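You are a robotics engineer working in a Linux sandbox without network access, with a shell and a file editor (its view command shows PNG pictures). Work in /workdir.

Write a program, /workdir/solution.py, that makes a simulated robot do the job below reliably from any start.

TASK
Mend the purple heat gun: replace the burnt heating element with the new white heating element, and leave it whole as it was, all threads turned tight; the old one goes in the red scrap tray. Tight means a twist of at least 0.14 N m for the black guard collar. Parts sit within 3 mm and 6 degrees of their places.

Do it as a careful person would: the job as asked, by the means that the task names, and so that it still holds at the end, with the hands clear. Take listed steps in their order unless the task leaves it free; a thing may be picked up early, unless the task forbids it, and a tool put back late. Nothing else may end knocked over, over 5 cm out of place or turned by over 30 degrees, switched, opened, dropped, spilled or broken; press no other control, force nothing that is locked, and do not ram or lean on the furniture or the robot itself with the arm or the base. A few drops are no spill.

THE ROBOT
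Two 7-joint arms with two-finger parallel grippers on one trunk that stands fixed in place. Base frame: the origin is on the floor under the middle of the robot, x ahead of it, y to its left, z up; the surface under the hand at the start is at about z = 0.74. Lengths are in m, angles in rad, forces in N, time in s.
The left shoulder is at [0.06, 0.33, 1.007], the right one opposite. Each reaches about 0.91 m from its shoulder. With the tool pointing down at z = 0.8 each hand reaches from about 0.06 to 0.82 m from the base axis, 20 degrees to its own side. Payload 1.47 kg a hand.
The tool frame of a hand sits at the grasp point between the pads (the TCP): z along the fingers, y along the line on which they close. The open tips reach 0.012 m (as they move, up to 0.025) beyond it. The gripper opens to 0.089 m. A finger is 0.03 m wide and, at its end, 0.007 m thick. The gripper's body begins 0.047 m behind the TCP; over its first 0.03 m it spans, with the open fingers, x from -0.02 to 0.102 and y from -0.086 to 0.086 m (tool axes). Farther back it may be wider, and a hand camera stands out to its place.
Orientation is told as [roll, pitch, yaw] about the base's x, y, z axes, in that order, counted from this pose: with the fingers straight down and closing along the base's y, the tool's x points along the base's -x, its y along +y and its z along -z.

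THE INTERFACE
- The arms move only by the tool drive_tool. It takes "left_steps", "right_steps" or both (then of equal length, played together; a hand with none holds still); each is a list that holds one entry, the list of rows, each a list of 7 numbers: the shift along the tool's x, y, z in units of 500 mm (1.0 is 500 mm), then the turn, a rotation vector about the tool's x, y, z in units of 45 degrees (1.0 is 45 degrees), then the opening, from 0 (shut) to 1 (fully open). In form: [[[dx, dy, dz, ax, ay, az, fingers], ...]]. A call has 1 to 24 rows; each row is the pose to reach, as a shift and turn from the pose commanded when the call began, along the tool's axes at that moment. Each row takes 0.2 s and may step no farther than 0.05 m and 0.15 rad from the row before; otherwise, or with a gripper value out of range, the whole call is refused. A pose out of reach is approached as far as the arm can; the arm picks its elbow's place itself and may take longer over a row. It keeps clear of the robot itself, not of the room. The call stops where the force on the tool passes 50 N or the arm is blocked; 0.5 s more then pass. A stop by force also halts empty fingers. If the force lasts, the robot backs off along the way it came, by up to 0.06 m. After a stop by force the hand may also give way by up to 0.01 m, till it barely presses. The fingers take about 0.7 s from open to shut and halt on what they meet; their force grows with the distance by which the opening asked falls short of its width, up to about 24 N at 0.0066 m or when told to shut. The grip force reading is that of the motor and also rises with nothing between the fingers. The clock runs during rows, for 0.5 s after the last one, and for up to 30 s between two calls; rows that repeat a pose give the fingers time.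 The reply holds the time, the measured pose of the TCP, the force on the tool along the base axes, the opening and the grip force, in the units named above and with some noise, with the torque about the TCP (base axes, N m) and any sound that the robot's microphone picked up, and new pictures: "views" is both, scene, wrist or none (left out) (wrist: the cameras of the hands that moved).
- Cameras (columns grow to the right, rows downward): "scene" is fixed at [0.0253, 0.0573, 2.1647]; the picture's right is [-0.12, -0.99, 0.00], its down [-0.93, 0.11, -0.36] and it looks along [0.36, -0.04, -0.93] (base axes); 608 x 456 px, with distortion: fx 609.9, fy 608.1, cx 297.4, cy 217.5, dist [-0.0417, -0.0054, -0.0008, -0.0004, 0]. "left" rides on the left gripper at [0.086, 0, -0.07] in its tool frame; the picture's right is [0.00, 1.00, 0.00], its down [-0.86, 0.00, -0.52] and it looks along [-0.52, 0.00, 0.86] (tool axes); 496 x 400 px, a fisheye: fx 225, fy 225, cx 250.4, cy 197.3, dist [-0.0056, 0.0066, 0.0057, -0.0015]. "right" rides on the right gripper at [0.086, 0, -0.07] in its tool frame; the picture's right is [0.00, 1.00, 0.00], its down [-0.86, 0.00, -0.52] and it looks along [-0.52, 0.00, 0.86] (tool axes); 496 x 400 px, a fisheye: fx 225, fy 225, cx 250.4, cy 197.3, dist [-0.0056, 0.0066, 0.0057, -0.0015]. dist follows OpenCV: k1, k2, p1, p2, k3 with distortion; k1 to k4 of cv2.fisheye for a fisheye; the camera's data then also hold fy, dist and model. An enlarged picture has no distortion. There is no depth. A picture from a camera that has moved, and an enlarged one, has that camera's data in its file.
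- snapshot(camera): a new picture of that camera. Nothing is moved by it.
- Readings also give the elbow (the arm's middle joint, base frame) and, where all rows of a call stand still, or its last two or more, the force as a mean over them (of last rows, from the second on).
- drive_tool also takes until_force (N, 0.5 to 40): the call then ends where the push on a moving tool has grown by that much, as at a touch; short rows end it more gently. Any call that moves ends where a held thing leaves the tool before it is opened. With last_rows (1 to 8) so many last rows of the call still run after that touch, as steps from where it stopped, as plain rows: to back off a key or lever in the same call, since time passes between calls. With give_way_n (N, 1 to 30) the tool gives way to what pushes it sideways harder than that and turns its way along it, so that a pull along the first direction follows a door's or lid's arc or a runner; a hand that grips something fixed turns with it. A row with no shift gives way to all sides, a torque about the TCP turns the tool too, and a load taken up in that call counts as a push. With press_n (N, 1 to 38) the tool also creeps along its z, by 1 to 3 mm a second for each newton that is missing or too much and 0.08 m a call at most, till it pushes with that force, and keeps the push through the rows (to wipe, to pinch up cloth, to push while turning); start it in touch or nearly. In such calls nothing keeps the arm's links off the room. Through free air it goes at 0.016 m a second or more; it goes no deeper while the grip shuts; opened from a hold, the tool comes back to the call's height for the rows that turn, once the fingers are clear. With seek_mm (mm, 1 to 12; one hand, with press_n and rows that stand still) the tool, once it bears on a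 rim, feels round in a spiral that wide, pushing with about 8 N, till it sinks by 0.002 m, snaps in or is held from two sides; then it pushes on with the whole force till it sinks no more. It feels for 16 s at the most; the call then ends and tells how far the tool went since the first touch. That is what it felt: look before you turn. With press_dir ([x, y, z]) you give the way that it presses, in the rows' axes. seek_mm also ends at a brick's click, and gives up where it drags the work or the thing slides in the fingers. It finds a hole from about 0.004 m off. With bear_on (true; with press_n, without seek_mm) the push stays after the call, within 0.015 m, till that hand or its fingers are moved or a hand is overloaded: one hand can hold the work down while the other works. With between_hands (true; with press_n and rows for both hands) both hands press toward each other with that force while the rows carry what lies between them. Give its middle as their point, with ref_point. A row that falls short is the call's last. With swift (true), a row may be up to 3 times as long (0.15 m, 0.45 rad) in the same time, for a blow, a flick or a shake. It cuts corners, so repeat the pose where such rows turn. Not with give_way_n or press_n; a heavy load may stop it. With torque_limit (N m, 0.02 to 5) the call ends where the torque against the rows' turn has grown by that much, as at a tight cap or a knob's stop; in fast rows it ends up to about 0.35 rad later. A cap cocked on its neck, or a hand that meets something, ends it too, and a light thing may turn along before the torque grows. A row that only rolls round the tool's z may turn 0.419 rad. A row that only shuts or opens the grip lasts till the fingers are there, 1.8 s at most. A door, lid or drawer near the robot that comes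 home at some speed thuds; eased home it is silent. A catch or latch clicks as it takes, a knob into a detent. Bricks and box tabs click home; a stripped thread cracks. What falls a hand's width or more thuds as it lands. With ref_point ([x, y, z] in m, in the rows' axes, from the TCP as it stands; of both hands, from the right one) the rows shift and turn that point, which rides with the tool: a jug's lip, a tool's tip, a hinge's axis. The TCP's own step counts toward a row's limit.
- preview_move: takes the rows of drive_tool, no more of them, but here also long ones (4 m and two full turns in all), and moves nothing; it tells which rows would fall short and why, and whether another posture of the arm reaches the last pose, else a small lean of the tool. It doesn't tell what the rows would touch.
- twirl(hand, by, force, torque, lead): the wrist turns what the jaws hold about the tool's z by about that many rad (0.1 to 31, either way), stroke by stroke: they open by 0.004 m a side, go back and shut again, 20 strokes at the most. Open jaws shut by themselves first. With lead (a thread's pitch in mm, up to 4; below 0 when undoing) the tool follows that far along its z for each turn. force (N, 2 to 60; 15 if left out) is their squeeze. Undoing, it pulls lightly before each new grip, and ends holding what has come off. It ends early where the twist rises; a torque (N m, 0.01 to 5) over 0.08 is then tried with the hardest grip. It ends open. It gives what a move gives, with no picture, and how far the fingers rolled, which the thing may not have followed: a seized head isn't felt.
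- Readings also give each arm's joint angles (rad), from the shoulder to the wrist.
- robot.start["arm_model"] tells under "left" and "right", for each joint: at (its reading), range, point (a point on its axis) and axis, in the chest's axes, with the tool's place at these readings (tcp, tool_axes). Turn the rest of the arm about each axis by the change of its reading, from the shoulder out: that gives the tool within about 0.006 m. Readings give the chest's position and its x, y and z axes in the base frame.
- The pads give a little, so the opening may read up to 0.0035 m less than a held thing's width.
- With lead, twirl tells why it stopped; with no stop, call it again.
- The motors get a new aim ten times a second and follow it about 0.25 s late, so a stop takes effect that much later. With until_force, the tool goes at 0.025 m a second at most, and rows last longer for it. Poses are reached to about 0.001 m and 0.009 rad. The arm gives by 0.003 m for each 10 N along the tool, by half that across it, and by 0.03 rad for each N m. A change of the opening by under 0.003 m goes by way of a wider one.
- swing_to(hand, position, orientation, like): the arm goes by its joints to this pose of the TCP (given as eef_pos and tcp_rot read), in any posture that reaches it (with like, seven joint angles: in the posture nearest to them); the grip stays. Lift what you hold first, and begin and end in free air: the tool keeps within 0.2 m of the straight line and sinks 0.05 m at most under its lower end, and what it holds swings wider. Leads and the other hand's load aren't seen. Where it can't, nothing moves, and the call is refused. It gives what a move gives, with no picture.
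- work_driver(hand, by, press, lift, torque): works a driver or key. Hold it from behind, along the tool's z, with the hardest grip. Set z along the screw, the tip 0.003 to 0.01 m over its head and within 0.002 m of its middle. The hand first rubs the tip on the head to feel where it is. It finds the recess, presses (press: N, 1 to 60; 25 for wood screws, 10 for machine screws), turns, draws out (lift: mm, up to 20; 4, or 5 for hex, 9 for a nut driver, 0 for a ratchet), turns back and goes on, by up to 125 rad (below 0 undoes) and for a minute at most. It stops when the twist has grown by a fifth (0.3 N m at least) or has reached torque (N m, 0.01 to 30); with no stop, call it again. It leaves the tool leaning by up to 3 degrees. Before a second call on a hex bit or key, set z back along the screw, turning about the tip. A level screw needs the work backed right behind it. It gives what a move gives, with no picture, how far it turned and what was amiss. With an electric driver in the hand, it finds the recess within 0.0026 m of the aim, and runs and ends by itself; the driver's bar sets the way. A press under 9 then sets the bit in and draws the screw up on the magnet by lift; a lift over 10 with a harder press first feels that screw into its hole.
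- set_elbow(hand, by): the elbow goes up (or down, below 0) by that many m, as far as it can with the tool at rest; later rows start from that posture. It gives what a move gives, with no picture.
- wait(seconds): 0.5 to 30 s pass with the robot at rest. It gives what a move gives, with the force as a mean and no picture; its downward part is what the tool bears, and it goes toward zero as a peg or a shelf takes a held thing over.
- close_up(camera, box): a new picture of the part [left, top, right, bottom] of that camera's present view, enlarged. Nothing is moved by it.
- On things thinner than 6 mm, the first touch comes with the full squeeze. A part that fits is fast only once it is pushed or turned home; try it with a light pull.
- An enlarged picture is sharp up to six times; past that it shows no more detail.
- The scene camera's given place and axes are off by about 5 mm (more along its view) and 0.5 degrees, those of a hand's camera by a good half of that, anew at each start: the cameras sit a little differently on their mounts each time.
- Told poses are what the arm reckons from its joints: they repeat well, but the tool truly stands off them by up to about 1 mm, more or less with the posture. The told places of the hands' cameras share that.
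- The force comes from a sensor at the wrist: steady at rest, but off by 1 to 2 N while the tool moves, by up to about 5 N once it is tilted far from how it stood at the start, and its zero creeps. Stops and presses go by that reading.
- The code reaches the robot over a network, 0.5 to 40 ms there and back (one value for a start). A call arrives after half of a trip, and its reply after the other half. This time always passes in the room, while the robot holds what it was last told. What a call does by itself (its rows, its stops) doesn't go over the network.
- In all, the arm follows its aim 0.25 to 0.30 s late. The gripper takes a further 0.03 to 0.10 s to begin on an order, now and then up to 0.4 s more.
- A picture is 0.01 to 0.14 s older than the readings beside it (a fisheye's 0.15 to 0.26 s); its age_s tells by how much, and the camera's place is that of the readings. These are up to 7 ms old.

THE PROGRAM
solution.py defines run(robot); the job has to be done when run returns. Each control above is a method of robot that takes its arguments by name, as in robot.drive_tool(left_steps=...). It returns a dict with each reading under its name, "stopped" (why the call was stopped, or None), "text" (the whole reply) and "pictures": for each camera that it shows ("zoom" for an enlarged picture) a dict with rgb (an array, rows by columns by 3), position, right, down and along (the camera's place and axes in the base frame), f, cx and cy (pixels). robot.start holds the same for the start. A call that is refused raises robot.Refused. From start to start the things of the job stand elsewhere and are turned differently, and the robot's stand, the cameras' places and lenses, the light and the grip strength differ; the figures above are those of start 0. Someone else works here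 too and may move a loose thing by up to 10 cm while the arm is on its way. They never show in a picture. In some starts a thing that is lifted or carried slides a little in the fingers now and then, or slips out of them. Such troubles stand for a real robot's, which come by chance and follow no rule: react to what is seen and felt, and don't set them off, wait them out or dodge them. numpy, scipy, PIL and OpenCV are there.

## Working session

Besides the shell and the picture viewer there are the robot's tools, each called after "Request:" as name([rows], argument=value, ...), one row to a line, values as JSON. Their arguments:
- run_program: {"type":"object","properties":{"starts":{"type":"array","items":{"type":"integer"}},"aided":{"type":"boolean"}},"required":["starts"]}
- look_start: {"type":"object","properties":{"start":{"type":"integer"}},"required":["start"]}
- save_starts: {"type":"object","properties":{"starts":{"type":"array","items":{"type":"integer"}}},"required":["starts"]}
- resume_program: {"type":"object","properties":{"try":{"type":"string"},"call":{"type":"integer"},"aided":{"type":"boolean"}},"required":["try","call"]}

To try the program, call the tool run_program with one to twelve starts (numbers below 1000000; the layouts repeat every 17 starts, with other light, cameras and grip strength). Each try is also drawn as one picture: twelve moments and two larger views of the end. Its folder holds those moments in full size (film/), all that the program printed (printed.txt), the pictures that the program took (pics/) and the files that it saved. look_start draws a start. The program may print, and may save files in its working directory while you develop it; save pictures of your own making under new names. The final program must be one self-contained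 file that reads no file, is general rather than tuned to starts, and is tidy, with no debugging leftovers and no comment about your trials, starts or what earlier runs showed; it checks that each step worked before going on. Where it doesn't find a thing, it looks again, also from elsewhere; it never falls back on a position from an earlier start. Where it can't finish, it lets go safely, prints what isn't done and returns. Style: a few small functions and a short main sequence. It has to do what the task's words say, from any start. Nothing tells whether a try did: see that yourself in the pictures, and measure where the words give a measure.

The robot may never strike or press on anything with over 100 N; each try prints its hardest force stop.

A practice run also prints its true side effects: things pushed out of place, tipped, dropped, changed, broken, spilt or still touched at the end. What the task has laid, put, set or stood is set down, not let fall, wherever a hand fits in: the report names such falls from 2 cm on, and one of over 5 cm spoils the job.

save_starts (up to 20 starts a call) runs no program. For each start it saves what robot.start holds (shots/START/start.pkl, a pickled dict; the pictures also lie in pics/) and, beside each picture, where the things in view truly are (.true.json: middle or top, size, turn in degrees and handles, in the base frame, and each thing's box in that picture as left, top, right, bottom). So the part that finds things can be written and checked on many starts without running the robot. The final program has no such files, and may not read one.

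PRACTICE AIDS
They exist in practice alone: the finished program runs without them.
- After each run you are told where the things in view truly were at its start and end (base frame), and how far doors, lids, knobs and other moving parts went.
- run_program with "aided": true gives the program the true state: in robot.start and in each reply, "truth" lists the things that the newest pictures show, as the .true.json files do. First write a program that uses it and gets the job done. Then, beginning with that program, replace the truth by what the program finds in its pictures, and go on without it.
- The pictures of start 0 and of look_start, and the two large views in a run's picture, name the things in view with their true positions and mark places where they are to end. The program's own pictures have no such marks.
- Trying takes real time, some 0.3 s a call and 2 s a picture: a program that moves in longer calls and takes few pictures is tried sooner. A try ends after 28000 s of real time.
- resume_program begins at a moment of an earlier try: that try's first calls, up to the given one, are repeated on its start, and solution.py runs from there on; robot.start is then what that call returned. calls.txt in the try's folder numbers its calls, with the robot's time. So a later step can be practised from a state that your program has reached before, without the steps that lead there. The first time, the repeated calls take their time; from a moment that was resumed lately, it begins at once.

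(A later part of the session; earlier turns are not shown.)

```bash
cd /workdir; cat dev/main.py | sed -n 600,1200p; cat dev/mk.sh dev/res.sh
```

```text
        part.lost = not seen

    def rub(self):
        """Rubs the held part round a small spiral under a light push, and tells if it sank."""
        start, angles, radius = self.pos, self.angles, 0.001 if self.part.pinned else 0.0014
        spiral = [start + radius * s * heading(14 * s) for s in np.sqrt(np.arange(1, 25) / 24)]
        for points in np.split(np.array(spiral), 4):
            self.drive([(at_height(point, self.pos[2]), angles) for point in points],
                       press_n=3, press_dir=(-UP @ self.frame @ TOOL_AXES).tolist())
            if self.pos[2] < start[2] - 0.0015:
                return True
        self.go(at_height(start, self.pos[2]), angles)
        return False

    def sink(self, z):
        """Feels its way down to a height, and returns whether it got there."""
        slack = 0.006 if self.part.pinned else 0.002
        for _ in range(4):
            self.touch(self.pos[2] - z + 0.004, 3.5)
            if self.pos[2] < z + slack or self.part.pinned and self.latched():
                return True
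            if not self.rub():
                break
        return False

    def insert(self, goal, entry):
        """Lowers the held part by its entry depth to its seat. Where it stays on an edge, it is
        lifted and tried a little aside, and looked at again, as it may have slid."""
        aims = [0.0005 * np.sqrt(k) * heading(2.4 * k) for k in range(22)]
        for count in (1, 7, 22):
            if not self.measure_hold():
                break
            pos, angles = self.pose_for(goal)
            z = pos[2] + entry + 0.003
            for aim in aims[:count]:
                self.settle(at_height(pos + aim, z), angles)
                if self.sink(pos[2]):
                    return
                z = self.pos[2] + 0.003
                self.go(at_height(self.pos, z), rest=0)
            self.go(at_height(self.pos, pos[2] + entry + 0.012), step=0.01)
        raise Trouble(f'the {self.part.name} does not go in')


def rolled(part, pins):
    """How far the fingers roll with an element's pins, which is not at all if those lie level."""
    tilt = slope(pins[2], pins[1])
    return ROLL * np.sign(tilt) * (part.pinned and abs(tilt) > 0.48)


def lose(part, why):
    """Marks a part as to be looked for, and returns the trouble to raise."""
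    part.lost = True
    return Trouble(f'the {part.name} {why}')


# ---------------------------------------------------------------- the bench

class Bench:
    """The two hands and the things on the table: finding, taking and parking them."""

    def __init__(self, robot):
        sounds = []
        self.left, self.right = Hand(robot, 'left', sounds), Hand(robot, 'right', sounds)
        self.hands = self.left, self.right
        element = dict(edges=ELEMENT_EDGES, width=0.026, length=0.061, seat=SOCKET_TOP + 0.0195,
                       hold=0.012, pinned=True, least=0.62)
        self.parts = self.collar, self.tube, self.old, self.new = (
            Part('collar', COLLAR_EDGES, 0.051, 0.030, SOCKET_TOP, hold=0.003, least=0.66,
                 blur=0.35, shades=(0, 0.5)),
            Part('tube', TUBE_EDGES, 0.0325, 0.066, SOCKET_TOP + 0.029, least=1.0, cover=0.63),
            Part('burnt element', shades=(0, 0.5), **element),
            Part('white element', shades=(0.42, 9), **element))
        self.socket = Part('socket', SOCKET_EDGES, 0.029, 0.003, SOCKET_TOP)
        self.gun = self.handle = self.tray = None
        self.fitter = None          # the hand that works over the gun
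        self.clutter = []           # low things round the part that was found last
        self.blocked = []           # spots where a part could not be put down
        self.failed = []            # grips that did not work

    def use(self, hand):
        """Sends the other hand out of the way."""
        (self.left if hand is self.right else self.right).home()
        return hand

    def nearest(self, point):
        return min(self.hands, key=lambda hand: apart(point, hand.shoulder))

    def seated(self, part, above=0.0):
        return Pose(at_height(self.gun, part.seat + above), UPRIGHT)

    def on_gun(self, part):
        return apart(part.pose.centre, self.gun) < 0.03 and part.pose.centre[2] > SOCKET_TOP - 0.01

    def others(self, part):
        return [other.pose.centre for other in self.parts if other is not part and other.pose]

    def along_gun(self):
        return [self.gun + along * self.handle for along in np.arange(0, 0.13, 0.02)]

    def find_colour(self, name, coloured, z):
        for lookout in (None, (0.36, 0.15), (0.45, 0.35), (0.3, 0.3)):
            for hand in self.hands if lookout else ():
                spot = np.array([lookout[0], lookout[1] * hand.sign, HIGH])
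                hand.travel(spot, [0, 0, 0.3 * hand.sign])
            area, middle = max((patch(hand.snapshot(), coloured, z) for hand in self.hands),
                               key=lambda found: found[0])
            if area > 0.003:
                return middle
        raise Trouble(f'the {name} is not to be seen')

    def find_nozzle(self):
        self.gun = body = self.find_colour('heat gun', is_purple, TABLE + 0.07)
        hand = self.use(self.nearest(body))
        for shift in ((-0.09, 0.03), (-0.05, -0.06), (-0.15, 0.1)):
            spot = hand.drawn_in(body + [*shift, 0], 0.56, HIGH)
            hand.travel(spot, [0, 0, hand.yaw_at(spot, 0.4)])
            wide = self.seated(self.tube), [110, 110, 9, 0, 0, 0]
            if hand.see(self.tube, wide, mesh=4, starts=6):
                self.gun = self.tube.pose.centre
                self.handle = heading(bearing(body - self.gun))
                self.fitter = self.nearest(self.gun)
                return
        raise Trouble('the nozzle is not to be seen')

    def calibrate(self, hand):
        """The nozzle stands still: how it seems to move from view to view is the camera's error."""
        rim = at_height(self.gun, self.tube.seat + 0.033)
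        views = [(rim + 0.045 * UP, [0, 0, yaw])
                 for yaw in hand.yaw_at(rim, np.array([3.8, 2.2, 0.6]))
                 if apart(rim, hand.shoulder) < REACH]
        views += [(rim + 0.02 * heading(yaw) + 0.085 * UP, [0, UNDER, yaw])
                  for yaw in hand.yaw_at(rim, np.array([0.3, 0.8, 1.3]))]
        hand.camera_error = np.zeros(6)
        self.use(hand).travel(*views[0])
        terms = [np.diag([0, 0, 0.8] + [0.13] * 3 + [0.08] * 3)]
        values = [terms[0][:, 2] * rim[2]]
        for view in views:
            hand.go(*view, rest=2)
            if hand.see(self.tube, (self.seated(self.tube), [20, 20, 15, 0, 0, 0])):
                seen = self.tube.pose.centre + 0.033 * UP
                ray = seen - hand.pos - hand.frame @ hand.mount['position']
                terms.append(np.hstack([UPRIGHT, -hand.frame, np.cross(UPRIGHT, ray) @ hand.frame]))
                values.append(seen)
        if len(values) < 4:
            raise Trouble('the nozzle does not show from close by')
        solved = np.linalg.lstsq(np.vstack(terms), np.concatenate(values), rcond=None)[0]
        self.gun, hand.camera_error = solved[:3], solved[3:]

    def over_gun(self, z=CLEAR):
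        hand = self.use(self.fitter)
        hand.travel(at_height(self.gun, z), [0, 0, hand.yaw_at(self.gun)])
        return hand

    def sight(self, part):
        """Checks from above that a part is seated on the gun, and takes the gun's place from it.
        Seen so steeply, an element's rings make it seem a little too near."""
        hand = self.over_gun(CLEAR - 0.035)
        seen = hand.see(part, (self.seated(part), [8, 8, 0 if part.pinned else 8, 0, 0, 0]))
        if not seen or abs(part.pose.centre[2] - part.seat) > 0.0025:
            raise lose(part, 'is not in its seat')
        self.gun = part.pose.centre + 0.0005 * part.pinned * hand.frame[:, 0]
        return hand

    def fell_back(self, part):
        """Looks whether a part that got lost high up has come to rest on the gun."""
        if part.pose.centre[2] < SOCKET_TOP - 0.01 or part.pinned and self.on_gun(self.tube):
            return False
        hand = self.over_gun()
        if part.pinned:
            return (not hand.see(self.socket, (self.seated(self.socket), [6, 6, 3, 0, 0, 20]))
                    and hand.see(part, (self.seated(part), [8, 8, 0, 0, 0, 0])))
        colour = background(hand.close_up(at_height(self.gun, TABLE), 0.155))
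        return hand.see(part, (self.seated(part, 0.032), [12, 12, 34, 10, 10, 0]),
                        table_colour=colour, mesh=4, starts=6)

    def search(self, part):
        """Looks for a lost part, beginning where it was last."""
        part.lost = True
        if part.pose and self.fell_back(part):
            return
        last = part.pose.centre if part.pose else self.gun + [-0.12, 0.1, 0]
        tiles = [np.array([self.gun[0] + x, y, 0]) for x in (-0.16, 0.06)
                 for y in (-0.36, -0.12, 0.12, 0.36)]
        tiles.sort(key=lambda tile: apart(tile, last) + 0.2 * (tile[1] * last[1] < 0))
        for turned in (0.6, 2.6):
            for tile in [last] + tiles:
                hand = self.use(self.nearest(tile))
                spot = hand.drawn_in(tile, 0.61, CLEAR + 0.013)
                hand.travel(spot, [0, 0, hand.yaw_at(spot, turned)])
                if self.spy(hand, part, tile):
                    return
        raise Trouble(f'the {part.name} is not to be seen')

    def spy(self, hand, part, tile):
        """Picks the likeliest places from a wide picture, and looks closely at each."""
        ways = (0, -1) if part.pinned else (1, 0, -1)
        picture = hand.close_up(at_height(tile, TABLE), 0.155)
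        colour = background(picture)
        guesses = [part.on_table(tile, 135, way) for way in ways]
        picture, tried = masked(picture, part, colour), []
        for score, pose in best_fits(picture, part, guesses, mesh=5, starts=8):
            taken = tried + self.others(part) + self.along_gun()
            fresh = all(apart(pose.centre, spot) > 0.028 for spot in taken)
            if score > 0.27 and fresh and len(tried) < 3:
                tried.append(pose.centre)
                guesses = [part.on_table(pose.centre, 25, way) for way in ways]
                if hand.see(part, *guesses, table_colour=colour, starts=6):
                    self.clutter = low_things(hand.picture, colour)
                    return True
        return False

    def confirm(self, hand, part):
        """Takes a close look at a part, and returns whether it is still where it was."""
        if self.on_gun(part):
            return hand.see(part, (part.pose, [6, 6, 8, 6, 6, 0]))
        guess = part.on_table(part.pose.centre, 16, stance(part.pose.frame))
        return hand.see(part, guess, starts=8)

    def user(self, part):
        return self.right if part.pinned else self.fitter

    def loose(self):
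        return [part for part in self.parts if part.pose and not self.on_gun(part)]

    def room(self, part, pos, angles):
        """How far the fingers, opened round a part, and the hand keep off all else."""
        posts = [(*self.gun[:2], 0.035, self.tube.seat + 0.035),
                 (*self.tray[:2], 0.07, TABLE + 0.035)]
        posts += [(*point[:2], 0.035, SOCKET_TOP) for point in self.along_gun()]
        posts += [(*other.pose.centre[:2], 0.03, 2 * other.pose.centre[2] - TABLE)
                  for other in self.loose() if other is not part]
        return min(0.02, clearance(pos, angles, 1.4 * part.width, posts + self.clutter))

    def ways_to_take(self, part):
        """Hands, their angles and the places along a part to take it at, the handiest first.
        A part that lies ready before the gun is taken so that it can be stood up."""
        centre, (_, pins, axis), way = part.pose.centre, part.pose.frame.T, stance(part.pose.frame)
        hand = self.user(part)
        if apart(centre, hand.shoulder) > 0.62 and not self.on_gun(part):
            hand = self.nearest(centre)
        if way < 0 or way and part.pinned:
            return [(hand, [0, UNDER, yaw], way * part.hold)
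                    for yaw in (0, -0.6, 0.6, 1.2 * hand.sign)]
        if way:
            return [(hand, [0, 0, yaw], part.hold)
                    for yaw in hand.yaw_at(centre, np.arange(0.6, 3.1, 0.6))]
        yaw = bearing(axis)
        roll = rolled(part, pins @ frame_of([0, 0, yaw]))
        ways = [(hand, angles, hold)
                for lean in sorted((0, ROLL, -ROLL), key=lambda lean: abs(lean - roll))
                for angles in ([lean, 0, yaw], [-lean, 0, yaw + np.pi])
                for hold in np.linspace(part.hold, -0.008, 4)]
        if (axis[1] < -0.92 and not roll and centre[0] < self.gun[0] - 0.08 and centre[1] > -0.2
                and apart(centre, self.right.shoulder) < 0.62):
            ways.insert(0, (self.right, [0, OVER, yaw], part.hold))
        return ways

    def best_grip(self, part):
        """The grip with the most room that has not failed yet."""
        grips = []
        for rank, (hand, angles, hold) in enumerate(self.ways_to_take(part)):
            pos = part.pose.centre + hold * part.pose.frame[:, 2] + 0.017 * frame_of(angles)[:, 2]
            pos[2] = max(pos[2], TABLE + 0.028 + 0.013 * abs(angles[0]))
            merit = 0 if self.on_gun(part) else self.room(part, pos, angles)
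            if angles[1] == OVER:
                merit += 0.03 if merit > 0.006 else -0.03
            merit += 0.003 * (apart(pos, hand.pos) < 0.03 and alike(angles, hand.angles, 0.3))
            merit -= 0.06 * sum(apart(pos, grip.pos) < 0.015 and alike(angles, grip.angles, 0.2)
                                for grip in self.failed)
            grips.append(Grip(merit - 0.0003 * rank, hand, pos, angles))
        return max(grips, key=lambda grip: grip.merit)

    def close_in(self, part):
        """Looks at a part from just above, grips it if it still lies so, and tells if it did."""
        _, hand, pos, angles = grip = self.best_grip(part)
        hand.fingers(1.4 * part.width)
        try:
            hand.travel(pos + 0.05 * UP, angles)
            part.lost = not self.confirm(hand, part)
            grip = self.best_grip(part)
            if part.lost or grip.hand is not hand or not alike(grip.angles, angles, 0.7):
                return False
            hand.settle(grip.pos + 0.04 * UP, grip.angles)
            load = hand.load
            hand.grasp(part, grip.pos)
        except Trouble:
            self.failed.append(grip)
            part.lost = True
            raise
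        if self.on_gun(part):
            hand.draw_off(load)
        return True

    def pick(self, part):
        """Takes a part from wherever it has got to, and returns the hand that holds it."""
        if part is self.collar and self.on_gun(part) and part.pose.centre[2] < part.seat + 0.01:
            return self.unscrew()
        for _ in range(5):
            hand = self.use(self.best_grip(part).hand)
            with self.gun_held() if part.pinned and self.on_gun(part) else nullcontext():
                taken = self.close_in(part)
            if taken:
                return self.use(hand)
            if part.lost:
                self.search(part)
        raise Trouble(f'the {part.name} does not stay put')

    @contextmanager
    def gun_held(self):
        """The left hand holds the gun down by its barrel, as the socket's catch could lift it."""
        hand, angles = self.use(self.left), [0, -0.9, -np.pi / 2]
        back = frame_of(angles)[:, 2]
        pos = at_height(self.gun, TABLE + 0.08) + 0.017 * back
        hand.fingers(FULL_OPENING)
        hand.travel(pos + 0.06 * back, angles)
        try:
            hand.lower(pos, angles)
            hand.fingers(0)
            if abs(hand.opening - BARREL) > 0.008:
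                raise Trouble('the gun is not between the fingers')
            yield
        finally:
            hand.fingers(FULL_OPENING)
            hand.go(pos + 0.16 * back, step=0.015)

    def onto_collar(self, hand, z):
        """Sets the open fingers round the collar, square to the thread."""
        hand.fingers(self.collar.width + 0.018)
        angles = [0, 0, hand.yaw_at(self.gun)]
        hand.settle(at_height(self.gun, min(hand.pos[2], SOCKET_TOP + 0.09)), angles)
        hand.lower(at_height(self.gun, z + 0.0205), angles)

    def unscrew(self):
        hand, collar = self.sight(self.tube), self.collar
        self.onto_collar(hand, collar.pose.centre[2])
        if 'come off' not in hand.twirl(by=-20, force=24, torque=1.0, lead=-3):
            raise lose(collar, 'does not come off')
        collar.pose = Pose(hand.pos - 0.021 * UP, hand.frame)
        hand.take_up(collar)
        return hand

    def put_aside(self, hand):
        """Puts the held part down before the gun, where it and the others are best taken again.
        The tube would roll far if it fell, so its way is kept short and off the table's edge."""
        part, (x, y, _) = hand.part, self.gun
        stand = [x - 0.1, y + 0.09, 0] if part is self.tube else [x - 0.17, y + 0.21, 0]

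        def merit(spot):
            pos, angles = hand.resting_pose(spot)
            part.pose = part.resting(spot, frame_of(angles) @ hand.hold.frame)
            crowd = min(0.11, *(apart(spot, other) for other in self.others(part) + self.blocked))
            far = apart(spot, hand.shoulder) > 0.65 or apart(spot, self.user(part).shoulder) > 0.61
            liked = stand if stance(part.pose.frame) else [x - 0.17, -0.12, 0]
            grips = [self.best_grip(other) for other in self.loose()]
            return (sum(grip.merit + 0.05 * (grip.angles[1] == OVER) for grip in grips) + crowd
                    + 2 * self.room(part, pos, angles) - 0.01 * apart(spot, liked) - far)

        spot = max((np.array([row, side, TABLE]) for row in {x - 0.17, stand[0]}
                    for side in np.arange(-0.27, 0.34, 0.03)), key=merit)
        self.blocked.append(spot)
        hand.set_down(spot, by_eye=len(self.blocked) < 3)
        self.blocked.clear()

    def fetch(self, part):
        """Gets a part into the hand that is to use it, the right way round."""
        for _ in range(8):
            hand = self.pick(part)
            upness = hand.hold.frame[2, 2]
            usable = part is self.old or (0.3 < upness < 0.94 if part.pinned else upness > 0.94)
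            if hand is self.user(part) and usable:
                return hand
            self.put_aside(hand)
        raise Trouble(f'the {part.name} does not come to lie handy')

    def look_for_tray(self, hand, angles):
        for _ in range(3):
            before = self.tray
            beside = before + 0.17 * frame_of(angles)[:, 2] - [0.14, 0, 0]
            hand.travel(at_height(beside, CLEAR), angles)
            self.tray = self.find_colour('tray', is_red, TABLE + 0.02)
            if apart(before, self.tray) < 0.025:
                return

    def free_hands(self):
        """Puts down what is still held, and lifts both hands clear."""
        for hand in self.hands:
            if hand.part:
                self.put_aside(hand)
            elif hand.pos[2] < CLEAR - 0.005:
                hand.fingers(max(hand.opening + 0.008, 0.04))
            hand.rise()

    def recover(self):
        self.free_hands()
        for part in self.parts:
            if part.lost:
                self.search(part)


# ---------------------------------------------------------------- the steps

def survey(bench):
    bench.tray = bench.find_colour('tray', is_red, TABLE + 0.02)
    bench.find_nozzle()
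    for hand in sorted(bench.hands, key=lambda hand: hand is bench.fitter):
        bench.calibrate(hand)
    for part in (bench.collar, bench.tube, bench.old):
        part.pose = bench.seated(part)


def lay_out(bench, part):
    if part.pose is None:
        bench.search(part)
    for _ in range(3):
        if bench.best_grip(part).angles[1] != OVER:
            bench.put_aside(bench.pick(part))


def take_off(bench, part):
    if bench.on_gun(part):
        bench.put_aside(bench.pick(part))


def scrap(bench, part):
    hand = bench.fetch(part)
    angles = hand.resting_pose(bench.tray)[1]
    bench.look_for_tray(hand, angles)
    hand.set_down(at_height(bench.tray, TABLE + 0.004))
    seen = bench.confirm(hand, part)
    bench.look_for_tray(hand, angles)
    if not seen or apart(part.pose.centre, bench.tray) > 0.04:
        raise lose(part, 'is not in the tray')


def plug_in(bench, part):
    hand, socket = bench.fetch(part), bench.socket
    hand.go(hand.pos + 0.03 * UP, step=0.006)
    hand.measure_hold()
    pins = frame_of([0, UNDER, 0]) @ hand.hold.frame[:, 1]
    yaw = slope(pins[0], pins[1])
    hand.travel(at_height(bench.gun + 0.015 * heading(yaw), SOCKET_TOP + 0.1), [0, UNDER, yaw])
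    if not hand.see(socket, (bench.seated(socket), [8, 8, 3, 0, 0, 35])):
        raise Trouble('the socket does not show')
    way_round = np.sign(socket.pose.frame[:, 1] @ part.pose.frame[:, 1])
    goal = Pose(socket.pose.centre + (part.seat - socket.seat) * UP,
                socket.pose.frame * [way_round, way_round, 1])
    hand.measure_hold()
    hand.lower(hand.pose_for(goal)[0] + 0.03 * UP)
    hand.insert(goal, 0.011)
    hand.touch(0.01, 10)
    if hand.latched():
        hand.release(0.02)
        hand.go(hand.pos + 0.05 * hand.frame[:, 2], step=0.015, rest=0)
    if not hand.latched():
        raise Trouble(f'the {part.name} has not snapped home')


def put_on(bench, part, onto, above=0.0):
    """Fetches the tube or the collar and lowers it over what is seated on the gun."""
    if not bench.on_gun(part):
        bench.sight(onto)
    hand = bench.fetch(part)
    bench.over_gun()
    hand.insert(Pose(bench.seated(part, above).centre, with_axis(part.pose.frame, UP)), 0.06)
    hand.release(0.018)
    return hand


def refit_tube(bench):
    if not bench.fitter.latched():
        take_off(bench, bench.tube)
        plug_in(bench, bench.new)
    put_on(bench, bench.tube, bench.new)
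    if not bench.sight(bench.tube).latched():
        raise Trouble('the element has come loose')


def refit_collar(bench):
    collar = bench.collar
    if not bench.fitter.latched():
        take_off(bench, collar)
        refit_tube(bench)
    hand = put_on(bench, collar, bench.tube, THREAD)
    bench.onto_collar(hand, collar.seat + THREAD)
    before = hand.pos[2]
    stopped = hand.twirl(by=20, force=20, torque=0.3, lead=3)
    gap = THREAD - (before - hand.pos[2])
    hand.fingers(collar.width + 0.02)
    if bench.sight(bench.tube).see(collar, (bench.seated(collar), [1, 1, 9, 0, 0, 0])):
        gap = collar.pose.centre[2] - collar.seat
    if 'twist' not in stopped or gap > 0.003:
        raise lose(collar, 'is not screwed home')
    if not hand.latched():
        raise Trouble('the element has come loose')


def attempt(errors, *actions):
    """Tries some actions in turn until they all work, and returns whether they did."""
    for _ in range(6):
        try:
            for action in actions:
                action()
            return True
        except errors as trouble:
            print('Trouble:', trouble)
    return False


def plan(bench):
    return [
        ('find the heat gun and the tray', lambda: survey(bench)),
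        ('lay out the white element', lambda: lay_out(bench, bench.new)),
        ('unscrew the collar', lambda: take_off(bench, bench.collar)),
        ('take off the tube', lambda: take_off(bench, bench.tube)),
        ('put the burnt element in the tray', lambda: scrap(bench, bench.old)),
        ('plug in the white element', lambda: plug_in(bench, bench.new)),
        ('put the tube back', lambda: refit_tube(bench)),
        ('screw the collar on tight', lambda: refit_collar(bench)),
    ]


def run(robot):
    bench, errors = Bench(robot), (Trouble, robot.Refused)
    steps = plan(bench)
    while steps and attempt(errors, bench.recover, steps[0][1]):
        steps.pop(0)
    if steps:
        print('Not done:', '; '.join(name for name, _ in steps))
    attempt(errors, bench.free_hands, bench.left.home, bench.right.home)
#!/bin/bash
cd /workdir; cat dev/main.py dev/debug.py $@ > solution.py; python -c "import solution"
#!/bin/bash
# res.sh RUN STEP [extra]
cd /workdir
python - <<P > /tmp/res.py
import pickle,sys
st=pickle.load(open('runs/$1/state$2.pk','rb')); print('_RESUME=%r'%pickle.dumps(($2,st),protocol=2).hex()); print('resume',"$1",'call',st['calls'],file=sys.stderr)
P
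dev/mk.sh /tmp/res.py $3
```

```bash
cd /workdir; grep -l "come loose" runs/03[4-8]*/log.txt; grep -h "^Trouble" runs/03[4-8]*/log.txt | sort | uniq -c | sort -rn; for f in runs/03[4-7]*/log.txt; do echo $f $(awk '/== step 6/{p=1} /== step 7/{p=0} p' $f | grep -E "aim|touch" | grep -v set_down | sed 's/open.*//; s/touch True l/T/; s/aim/A/; s/\[ *[-0-9. ]*\]$//' | tr '\n' ' ' | cut -c1-260); done
```

```text
runs/037_start114/log.txt
runs/038_start120/log.txt
     10 Trouble: the tube slipped out of the fingers
      6 Trouble: the white element is not to be seen
      4 Trouble: something is in the way of the right hand
      2 Trouble: the white element is not between the fingers
      2 Trouble: the element has come loose
      2 Trouble: the collar does not come off
      1 Trouble: the white element slipped out of the fingers
      1 Trouble: the white element does not go in
      1 Trouble: the right hand was stopped: stopped in row 2 (right hand): the held thing left the tool; the commanded pose is now the measured one
      1 Trouble: the right hand does not reach [0.452 0.029 0.812]
runs/034_start100/log.txt A [0.5446, 0.0195, 0.916] T [0.5449, 0.0194, 0.9206] T [0.5451, 0.0198, 0.9165]
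runs/034_start101/log.txt A [0.6464, -0.0315, 0.9161] touch True r [0.6456, -0.0315, 0.9196] touch True r [0.6468, -0.031, 0.9159]
runs/034_start84/log.txt A [0.6439, -0.0308, 0.9148] touch True r [0.6438, -0.0313, 0.9162]
runs/034_start91/log.txt A [0.5469, -0.0306, 0.916] touch True r [0.5477, -0.0305, 0.9156]
runs/034_start92/log.txt A [0.5975, -0.0315, 0.9156] touch True r [0.5979, -0.0308, 0.92] touch True r [0.5973, -0.0312, 0.916]
runs/034_start93/log.txt A [0.5949, 0.0197, 0.9431] T [0.5946, 0.02, 0.9476] touch False l [0.595, 0.0189, 0.9438]
runs/034_start94/log.txt A [0.4968, 0.0712, 0.9168] T [0.4967, 0.0709, 0.9166]
runs/034_start95/log.txt A [0.5958, 0.0718, 0.9415] T [0.595, 0.0714, 0.9421]
runs/034_start96/log.txt A [0.5932, -0.0799, 0.9143] touch True r [0.5935, -0.08, 0.9152]
runs/034_start97/log.txt A [0.5432, -0.032, 0.9153] touch True r [0.5434, -0.0321, 0.9193] touch True r [0.544, -0.0322, 0.9156]
runs/034_start98/log.txt A [0.5477, -0.0316, 0.9156] touch True r [0.5481, -0.0314, 0.9159]
runs/034_start99/log.txt A [0.5948, 0.1208, 0.9162] T [0.5943, 0.1212, 0.9168]
runs/035_start102/log.txt A [0.5956, -0.081, 0.9144] touch True r [0.5963, -0.0812, 0.9155]
runs/035_start103/log.txt A [0.545, 0.0203, 0.9156] T [0.5454, 0.0203, 0.9161]
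runs/035_start104/log.txt A [0.5437, 0.0695, 0.9164] T [0.5435, 0.069, 0.9162]
runs/035_start105/log.txt A [0.6433, 0.0676, 0.9154] T [0.6436, 0.068, 0.9165]
runs/035_start106/log.txt A [0.4939, -0.0823, 0.9156] touch True r [0.4937, -0.0823, 0.916]
runs/035_start107/log.txt A [0.5487, -0.0305, 0.9158] touch True r [0.5487, -0.0309, 0.9157]
runs/035_start108/log.txt A [0.545, -0.0319, 0.9146] touch True r [0.5448, -0.0311, 0.9194] touch True r [0.5459, -0.0306, 0.9154]
runs/035_start109/log.txt A [0.5948, -0.0308, 0.9158] touch True r [0.595, -0.0308, 0.9165]
runs/035_start110/log.txt A [0.595, 0.0208, 0.9155] T [0.5952, 0.02, 0.9154]
runs/035_start111/log.txt A [0.4938, 0.069, 0.9151] T [0.4938, 0.0693, 0.9158]
runs/035_start112/log.txt A [0.5956, 0.0707, 0.9151] T [0.5958, 0.0706, 0.9159]
runs/035_start113/log.txt
runs/036_start108/log.txt
runs/037_start114/log.txt A [0.5433, -0.0307, 0.9165] touch True r [0.5442, -0.0311, 0.9239] touch True r [0.5444, -0.031, 0.92] touch True r [0.5439, -0.0303, 0.9201] touch True r [0.5434, -0.0311, 0.9237] touch True r [0.543, -0.0304, 0.9201] touch True r [
runs/037_start115/log.txt A [0.5479, -0.0316, 0.9147] touch True r [0.5481, -0.0312, 0.9159]
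runs/037_start116/log.txt A [0.594, 0.1192, 0.9148] T [0.5943, 0.1192, 0.9156]
runs/037_start117/log.txt A [0.5457, 0.0195, 0.9155] T [0.5456, 0.0195, 0.9156]
runs/037_start118/log.txt A [0.6463, -0.031, 0.9156] touch True r [0.6473, -0.0312, 0.92] touch True r [0.6489, -0.031, 0.9164]
runs/037_start119/log.txt A [0.5971, -0.0807, 0.9163] touch True r [0.5975, -0.0808, 0.9205] touch True r [0.597, -0.0807, 0.9164]
runs/037_start120/log.txt
runs/037_start121/log.txt A [0.5446, 0.0701, 0.9156] T [0.545, 0.0697, 0.9157]
runs/037_start122/log.txt A [0.6433, 0.0685, 0.915] T [0.6436, 0.0682, 0.9161]
runs/037_start123/log.txt A [0.4957, -0.0819, 0.9152] touch True r [0.4955, -0.0812, 0.9155]
runs/037_start124/log.txt A [0.5441, -0.0311, 0.9163] touch True r [0.5451, -0.03, 0.9204] touch True r [0.5451, -0.0307, 0.9167]
runs/037_start125/log.txt A [0.5425, -0.03, 0.9159] touch True r [0.543, -0.0295, 0.9163]
```

```bash
cd /workdir; cat dev/debug.py; ls runs/038_start120 | head -30; grep -n "" runs/038_start120/calls.txt | sed -n 305,330p | cut -c1-260
```

```text
# ======== debug
import pickle as _pk, time as _time, traceback as _tb, sys as _sys
import warnings; warnings.simplefilter('ignore')
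np.set_printoptions(suppress=True, precision=3, linewidth=170)
_N=[0]; _LAST={}; _CALLS=[0]; _RESUME=None; _LOG=open('log.txt','w') if _sys.argv[0]!='-c' else None
def _log(*a): print(*a,file=_LOG,flush=True)
def print(*a,**k):
    import builtins
    if 'file' not in k and _LOG: builtins.print(*a,file=_LOG,flush=True)
    builtins.print(*a,**k)
_KEY={'collar':'black guard','tube':'steel','burnt element':'burnt','white element':'white'}
def _who():
    return '<'.join(f.name for f in _tb.extract_stack()[::-1][2:] if f.filename==__file__ and not f.name.startswith(('_','<')) and f.name not in ('run','go','note','attempt','see'))[:52]
_note=Hand.note
def _n(s,r):
    s.reply=r
    odd=[l.split('; the commanded')[0][:150] for l in r['text'].split('\n') if not l.startswith(('left_','right_','chest','time_s','right joints','left joints','taken')) and 'as much as was asked' not in l and 'pictures' not in l]
    if odd: _log('   >>',r['time_s'],s.side,odd,_who())
    return _note(s,r)
Hand.note=_n
class _R:
    def __init__(s,r): s._r=r
    def __getattr__(s,k):
        a=getattr(s._r,k)
        if k in ('start','Refused'): return a
        def f(**kw):
            _CALLS[0]+=1
            if _CALLS[0]>620: print('CAP'); raise SystemExit
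            r=a(**kw)
            if k in ('snapshot','close_up'): _LAST['truth']=r.get('truth'); _LAST['hand']=_LAST.get(kw['camera'])
            return r
        return f
_run=run
def run(robot): _run(_R(robot))
_plan=plan
def plan(b):
    steps=_plan(b); first=0; _LAST['bench']=b
    parts=[*b.parts,b.socket]
    if _RESUME:
        first,st=_pk.loads(bytes.fromhex(_RESUME)); _CALLS[0]+=st['calls']
        for k,v in st['bench'].items(): setattr(b,k,None if v is None else np.array(v))
        for p,v in zip(parts,st['poses']): p.pose=v and Pose(np.array(v[0]),np.array(v[1]))
        for h,v in zip(b.hands,st['cal']): h.camera_error=np.array(v)
        b.fitter=getattr(b,st['fitter'])
        if first>5: b.left.sounds.append('snap')
    def wrapped(i,name,f):
        def _g():
            if i not in _LAST and i:
                _LAST[i]=1
                st=dict(calls=_CALLS[0],fitter=b.fitter.side,bench={k:getattr(b,k).tolist() for k in ('gun','tray','handle')},poses=[p.pose and (p.pose[0].tolist(),p.pose[1].tolist()) for p in parts],cal=[h.camera_error.tolist() for h in b.hands])
                _pk.dump(st,open('state%d.pk'%i,'wb'))
            _LAST['step']=i
            _log('== step',i,name,'call',_CALLS[0],'t',max(h.reply['time_s'] for h in b.hands)); return f()
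        return _g
    return [(n,wrapped(i,n,f)) for i,(n,f) in enumerate(steps) if i>=first]
_hi=Hand.__init__
def _h(s,robot,side,snd): _LAST[side]=s; _hi(s,robot,side,snd)
Hand.__init__=_h
_best=best_fits
def best_fits(picture,part,guesses,**kw):
    t=_time.process_time(); out=_best(picture,part,guesses,**kw); h=_LAST['hand']; _N[0]+=1; score,pose=out[0]; guess=guesses[0][0]
    T=[x for x in _LAST.get('truth') or [] if x['name'].startswith(_KEY.get(part.name,'?')) and 'centre' in x]
    err='err %s tilt %s yaw %s'%(((pose.centre-T[0]['centre'])*1000).round(1),T[0]['tilt'],T[0]['yaw']) if T else ''
    d=Rotation.from_matrix(guess.frame.T@pose.frame).as_euler('XYZ',degrees=True).round(1)
    _log('%03d t%.0f %s %s %.2f %s d%s %s %s | %.0fs %s'%(_N[0],h.reply['time_s'],h.side[0],part.name[:6],score,pose.centre.round(4).tolist(),((pose.centre-guess.centre)*1000).round(1),d,err,_time.process_time()-t,_who()))
    _pk.dump(dict(picture,tag=part.name,side=h.side,pos=h.pos,truth=_LAST.get('truth') or [],guesses=[(tuple(g),s) for g,s in guesses],kw=kw,out=[(s,tuple(p)) for s,p in out],edges=part.edges,who=_who()),open('%03d_%s.pkl'%(_N[0],part.name.split()[0]),'wb'))
    return out
_patch=patch
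def patch(picture,coloured,z):
    a,m=_patch(picture,coloured,z); _log('   patch',coloured.__name__,round(a,4),m); return a,m
_touch=Hand.touch
def _t(s,depth,force=2.5):
    o=_touch(s,depth,force); _log('   touch',o,s.side[0],s.pos.round(4).tolist(),'open',s.opening,_who()); return o
Hand.touch=_t
_travel=Hand.travel
def _s(s,pos,angles):
    t=s.reply['time_s']; j=s.joints.copy()
    try: _travel(s,pos,angles)
    finally: _log('   travel',s.side[0],pos.round(3),np.round(angles,2),'%.0fs'%(s.reply['time_s']-t),s.joints.round(1),_who())
Hand.travel=_s
_pf=Hand.pose_for
def _p(s,goal):
    p,a=_pf(s,goal); _log('   aim',p.round(4).tolist(),a.round(3)); return p,a
Hand.pose_for=_p
_init=Trouble.__init__
def _i(s,*a): _init(s,*a); print('TROUBLE',a,_who(),'call',_CALLS[0])
Trouble.__init__=_i
_cal=Bench.calibrate
def _c(s,h): _cal(s,h); _log('   cal',h.side,s.gun.round(4),(h.camera_error[:3]*1000).round(1),np.degrees(h.camera_error[3:]).round(2))
Bench.calibrate=_c
_gr=Hand.grasp
def _g2(s,part,pos):
    try: _gr(s,part,pos)
    finally: _log('   grasp',s.side[0],part.name,pos.round(4).tolist(),s.angles.round(2),'open',s.opening,'load',s.load,'room %.4f'%_LAST['bench'].room(part,pos,s.angles),'clutter',len(_LAST['bench'].clutter))
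Hand.grasp=_g2
001_white.pkl
002_white.pkl
003_white.pkl
004_white.pkl
005_white.pkl
006_white.pkl
007_white.pkl
008_white.pkl
009_white.pkl
010_white.pkl
011_white.pkl
012_tube.pkl
013_collar.pkl
014_collar.pkl
015_tube.pkl
016_tube.pkl
017_tube.pkl
018_burnt.pkl
019_burnt.pkl
020_burnt.pkl
021_burnt.pkl
022_white.pkl
023_white.pkl
024_white.pkl
025_white.pkl
026_white.pkl
027_white.pkl
028_socket.pkl
029_white.pkl
030_white.pkl
305:305 719.7 s drive_tool
306:306 724.5 s drive_tool
307:307 726.9 s drive_tool
308:308 726.9 s close_up
309:309 727.4 s close_up
310:310 729.8 s close_up
311:311 733.2 s drive_tool
312:312 733.2 s close_up
313:313 735.5 s close_up
314:314 737.7 s drive_tool
315:315 738.7 s drive_tool
316:316 739.6 s drive_tool
317:317 741.2 s drive_tool
318:318 742.9 s drive_tool
319:319 744.7 s drive_tool
320:320 745.7 s drive_tool
321:321 747.7 s drive_tool
322:322 748.8 s drive_tool
323:323 750.2 s drive_tool
324:324 751.3 s drive_tool
325:325 753.1 s drive_tool
326:326 754.2 s drive_tool
327:327 755.6 s drive_tool
328:328 757.2 s swing_to
329:329 760.4 s drive_tool
330:330 762.5 s drive_tool
```

```bash
cd /workdir; awk '/== step 6/{p=1} p' runs/037_start114/log.txt | head -70 | cut -c1-220
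```

```text
== step 6 put the tube back call 203 t 470.9
   travel r [ 0.545 -0.031  0.977] [ 0.    0.   -0.05] 4s [ 0.   0.4  0.7  1.6 -0.3  1.2 -2.4] over_gun<sight<put_on<refit_tube
038 t475 r white  0.85 [0.5436, -0.0315, 0.8895] d[-1.3 -0.9  0. ] [-0.  0.  0.]  | 1s sight<put_on<refit_tube
   travel r [0.444 0.06  0.84 ] [0.   0.   0.19] 12s [ 0.2  0.5  0.7  1.9 -0.4  0.9 -2.3] close_in<pick<fetch<put_on<refit_tube
039 t489 r tube 1.71 [0.4442, 0.0606, 0.773] d[-0.2  0.6 -2. ] [-0.  0.  0.]  | 1s confirm<close_in<pick<fetch<put_on<refit_tube
   grasp r tube [0.4442, 0.0606, 0.79] [0.   0.   0.19] open 0.0316 load -2.4 room 0.0200 clutter 669
   travel r [ 0.544 -0.032  1.012] [ 0.    0.   -0.05] 8s [ 0.5  0.3  0.   1.5 -0.   1.3 -2.5] over_gun<put_on<refit_tube
040 t505 r tube 1.55 [0.5448, -0.0311, 0.9942] d[ 0.4 -1.  13.8] [-0.2  0.2 -0. ]  | 2s measure_hold<insert<put_on<refit_tube
041 t505 r tube 1.69 [0.5446, -0.0312, 0.9943] d[-0.2 -0.1  0.1] [ 0.1 -0.  -0. ]  | 1s measure_hold<insert<put_on<refit_tube
   aim [0.5433, -0.0307, 0.9165] [ 0.001 -0.003 -0.047]
   touch True r [0.5442, -0.0311, 0.9239] open 0.0316 sink<insert<put_on<refit_tube
   touch True r [0.5444, -0.031, 0.92] open 0.0316 sink<insert<put_on<refit_tube
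   touch True r [0.5439, -0.0303, 0.9201] open 0.0316 sink<insert<put_on<refit_tube
   touch True r [0.5434, -0.0311, 0.9237] open 0.0316 sink<insert<put_on<refit_tube
   touch True r [0.543, -0.0304, 0.9201] open 0.0316 sink<insert<put_on<refit_tube
   touch True r [0.5443, -0.0304, 0.9238] open 0.0316 sink<insert<put_on<refit_tube
   touch True r [0.5445, -0.0301, 0.92] open 0.0316 sink<insert<put_on<refit_tube
   touch True r [0.5424, -0.0306, 0.9202] open 0.0316 sink<insert<put_on<refit_tube
   touch True r [0.5441, -0.0322, 0.9239] open 0.0316 sink<insert<put_on<refit_tube
   >> 597.6 right ['heard: pop'] drive<rub<sink<insert<put_on<refit_tube
   touch True r [0.5434, -0.0301, 0.9234] open 0.0316 sink<insert<put_on<refit_tube
   touch True r [0.5441, -0.0299, 0.9199] open 0.0316 sink<insert<put_on<refit_tube
   touch True r [0.5429, -0.0318, 0.9199] open 0.0316 sink<insert<put_on<refit_tube
042 t631 r tube 1.44 [0.5437, -0.033, 0.968] d[ 0.1  0.2 10.3] [ -0.1  -0.1 -10.7]  | 2s measure_hold<insert<put_on<refit_tube
043 t631 r tube 1.55 [0.5436, -0.0329, 0.9679] d[-0.1  0.1 -0.1] [ 0.  0. -0.]  | 1s measure_hold<insert<put_on<refit_tube
   aim [0.5434, -0.0311, 0.9203] [ 0.003 -0.002 -0.047]
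   touch True r [0.5437, -0.0311, 0.9201] open 0.0316 sink<insert<put_on<refit_tube
   travel r [ 0.544 -0.032  0.977] [ 0.    0.   -0.05] 3s [ 0.4  0.3  0.1  1.6 -0.   1.2 -2.5] over_gun<sight<refit_tube
044 t647 r tube 1.54 [0.5441, -0.0318, 0.898] d[ 0.  -0.2 -1. ] [-0.  0.  0.]  | 1s sight<refit_tube
TROUBLE ('the element has come loose',) refit_tube call 317
Trouble: the element has come loose
== step 6 put the tube back call 320 t 651.4
   travel r [ 0.544 -0.032  0.965] [ 0.    0.   -0.05] 3s [ 0.4  0.3  0.1  1.6 -0.1  1.2 -2.5] close_in<pick<take_off<refit_tube
045 t655 r tube 1.61 [0.5435, -0.0317, 0.8992] d[-0.5  0.   1.2] [-0.   0.7  0. ]  | 1s confirm<close_in<pick<take_off<refit_tube
   grasp r tube [0.5435, -0.0317, 0.9162] [ 0.    0.   -0.04] open 0.0316 load 0.1 room -0.0213 clutter 669
   travel r [0.444 0.06  0.855] [ 0.   -0.01 -0.2 ] 13s [ 0.6  0.4  0.2  1.9 -0.1  0.9 -2.1] set_down<put_aside<take_off<refit_tube
046 t677 r tube 1.49 [0.4447, 0.0587, 0.8372] d[ 0.5 -1.1 14.1] [ 0.5 -0.2 -0. ]  | 2s measure_hold<set_down<put_aside<take_off<refit_tube
047 t677 r tube 1.54 [0.4446, 0.0587, 0.8374] d[-0.1 -0.   0.2] [-0.1 -0.   0. ]  | 1s measure_hold<set_down<put_aside<take_off<refit_tube
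   touch True r [0.4436, 0.061, 0.7898] open 0.0316 set_down<put_aside<take_off<refit_tube
   travel l [0.544 0.029 0.868] [ 0.   -0.9  -1.57] 16s [0.3 0.4 0.  2.  1.3 0.9 1. ] gun_held<pick<fetch<plug_in<refit_tube
   travel r [ 0.534 -0.032  0.965] [ 0.   -0.61  0.  ] 6s [ 0.1  0.1  0.6  2.2 -0.8  0.5 -1.9] close_in<pick<fetch<plug_in<refit_tube
048 t728 r white  1.22 [0.5419, -0.0318, 0.8896] d[-1.6 -0.3  0.1] [ 0.2 -0.1  0. ]  | 1s confirm<close_in<pick<fetch<plug_in<refit_tube
   >> 733.0 right ['heard: snap'] drive<fingers<grasp<close_in<pick<fetch<plug_in<refi
   grasp r white element [0.5322, -0.0318, 0.9155] [ 0.   -0.61  0.  ] open 0.026 load -0.2 room -0.0221 clutter 669
   >> 735.0 right ['heard: pop'] drive<draw_off<close_in<pick<fetch<plug_in<refit_tub
049 t751 r white  1.10 [0.5428, -0.0324, 0.9356] d[ 1.4  0.1 13.9] [   0.3    0.3 -179.5]  | 2s measure_hold<plug_in<refit_tube
050 t751 r white  1.35 [0.5427, -0.0324, 0.9353] d[-0.2 -0.  -0.3] [-0.  -0.1 -1.3]  | 1s measure_hold<plug_in<refit_tube
   travel r [ 0.559 -0.032  0.97 ] [ 0.   -0.61  0.02] 10s [ 0.1  0.1  0.5  2.1 -0.8  0.6 -2. ] plug_in<refit_tube
051 t760 r socket 1.78 [0.5414, -0.0318, 0.8703] d[-2.7 -0.   0.3] [-0.   0.   0.1]  | 0s plug_in<refit_tube
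052 t760 r white  1.16 [0.5699, -0.0319, 0.9428] d[ 0.3  0.  14.2] [ -0.    0.2 179. ]  | 2s measure_hold<plug_in<refit_tube
053 t760 r white  1.39 [0.5698, -0.0319, 0.9431] d[-0.1 -0.1  0.3] [-0.1  0.2 -0.1]  | 1s measure_hold<plug_in<refit_tube
   aim [0.5299, -0.0311, 0.9162] [-0.002 -0.619  0.02 ]
054 t766 r white  1.14 [0.5405, -0.0321, 0.9198] d[-0.3  0.  13.6] [ -0.1   0.3 179. ]  | 2s measure_hold<insert<plug_in<refit_tube
055 t766 r white  1.40 [0.5406, -0.0321, 0.9199] d[0.  0.  0.1] [-0.   0.3 -0.2]  | 1s measure_hold<insert<plug_in<refit_tube
   aim [0.5301, -0.0311, 0.9165] [-0.001 -0.62   0.02 ]
   touch True r [0.5299, -0.0311, 0.9264] open 0.026 sink<insert<plug_in<refit_tube
   >> 776.5 right ['heard: snap'] drive<touch<sink<insert<plug_in<refit_tube
   touch True r [0.5315, -0.0311, 0.916] open 0.026 sink<insert<plug_in<refit_tube
   touch True r [0.5318, -0.0312, 0.9158] open 0.026 plug_in<refit_tube
   travel r [ 0.544 -0.032  0.977] [ 0.    0.   -0.05] 7s [ 0.2  0.4  0.5  1.6 -0.2  1.2 -2.4] over_gun<sight<put_on<refit_tube
056 t788 r white  0.84 [0.5431, -0.0312, 0.8895] d[-1.   0.5  0. ] [-0.  0.  0.]  | 1s sight<put_on<refit_tube
   travel r [0.444 0.06  0.841] [0.   0.   0.19] 12s [ 0.3  0.5  0.5  1.9 -0.3  0.9 -2.3] close_in<pick<fetch<put_on<refit_tube
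057 t801 r tube 1.71 [0.4445, 0.0602, 0.7729] d[ 0.1  0.3 -2.1] [-0.  0.  0.]  | 1s confirm<close_in<pick<fetch<put_on<refit_tube
   grasp r tube [0.4445, 0.0602, 0.7899] [ 0.   -0.    0.19] open 0.0325 load 0.2 room 0.0200 clutter 669
   travel r [ 0.544 -0.031  1.012] [ 0.    0.   -0.05] 5s [ 0.2  0.4  0.5  1.5 -0.2  1.3 -2.4] over_gun<put_on<refit_tube
058 t813 r tube 1.52 [0.5433, -0.031, 0.9934] d[ 0.4  0.  13.8] [-0.   0.2  0. ]  | 2s measure_hold<insert<put_on<refit_tube
059 t813 r tube 1.69 [0.5433, -0.0307, 0.9943] d[-0.   0.3  0.9] [-0. -0.  0.]  | 1s measure_hold<insert<put_on<refit_tube
   aim [0.5434, -0.031, 0.9158] [ 0.001 -0.007 -0.037]
   touch True r [0.5429, -0.0302, 0.9207] open 0.0325 sink<insert<put_on<refit_tube
   touch True r [0.5446, -0.0296, 0.9167] open 0.0325 sink<insert<put_on<refit_tube
```

```bash
cd /workdir; dev/mk.sh; grep -c _RESUME= solution.py; tail -3 solution.py | cut -c1-100
```

```text
1
    try: _gr(s,part,pos)
    finally: _log('   grasp',s.side[0],part.name,pos.round(4).tolist(),s.angles.round(2),'open',s.op
Hand.grasp=_g2
```

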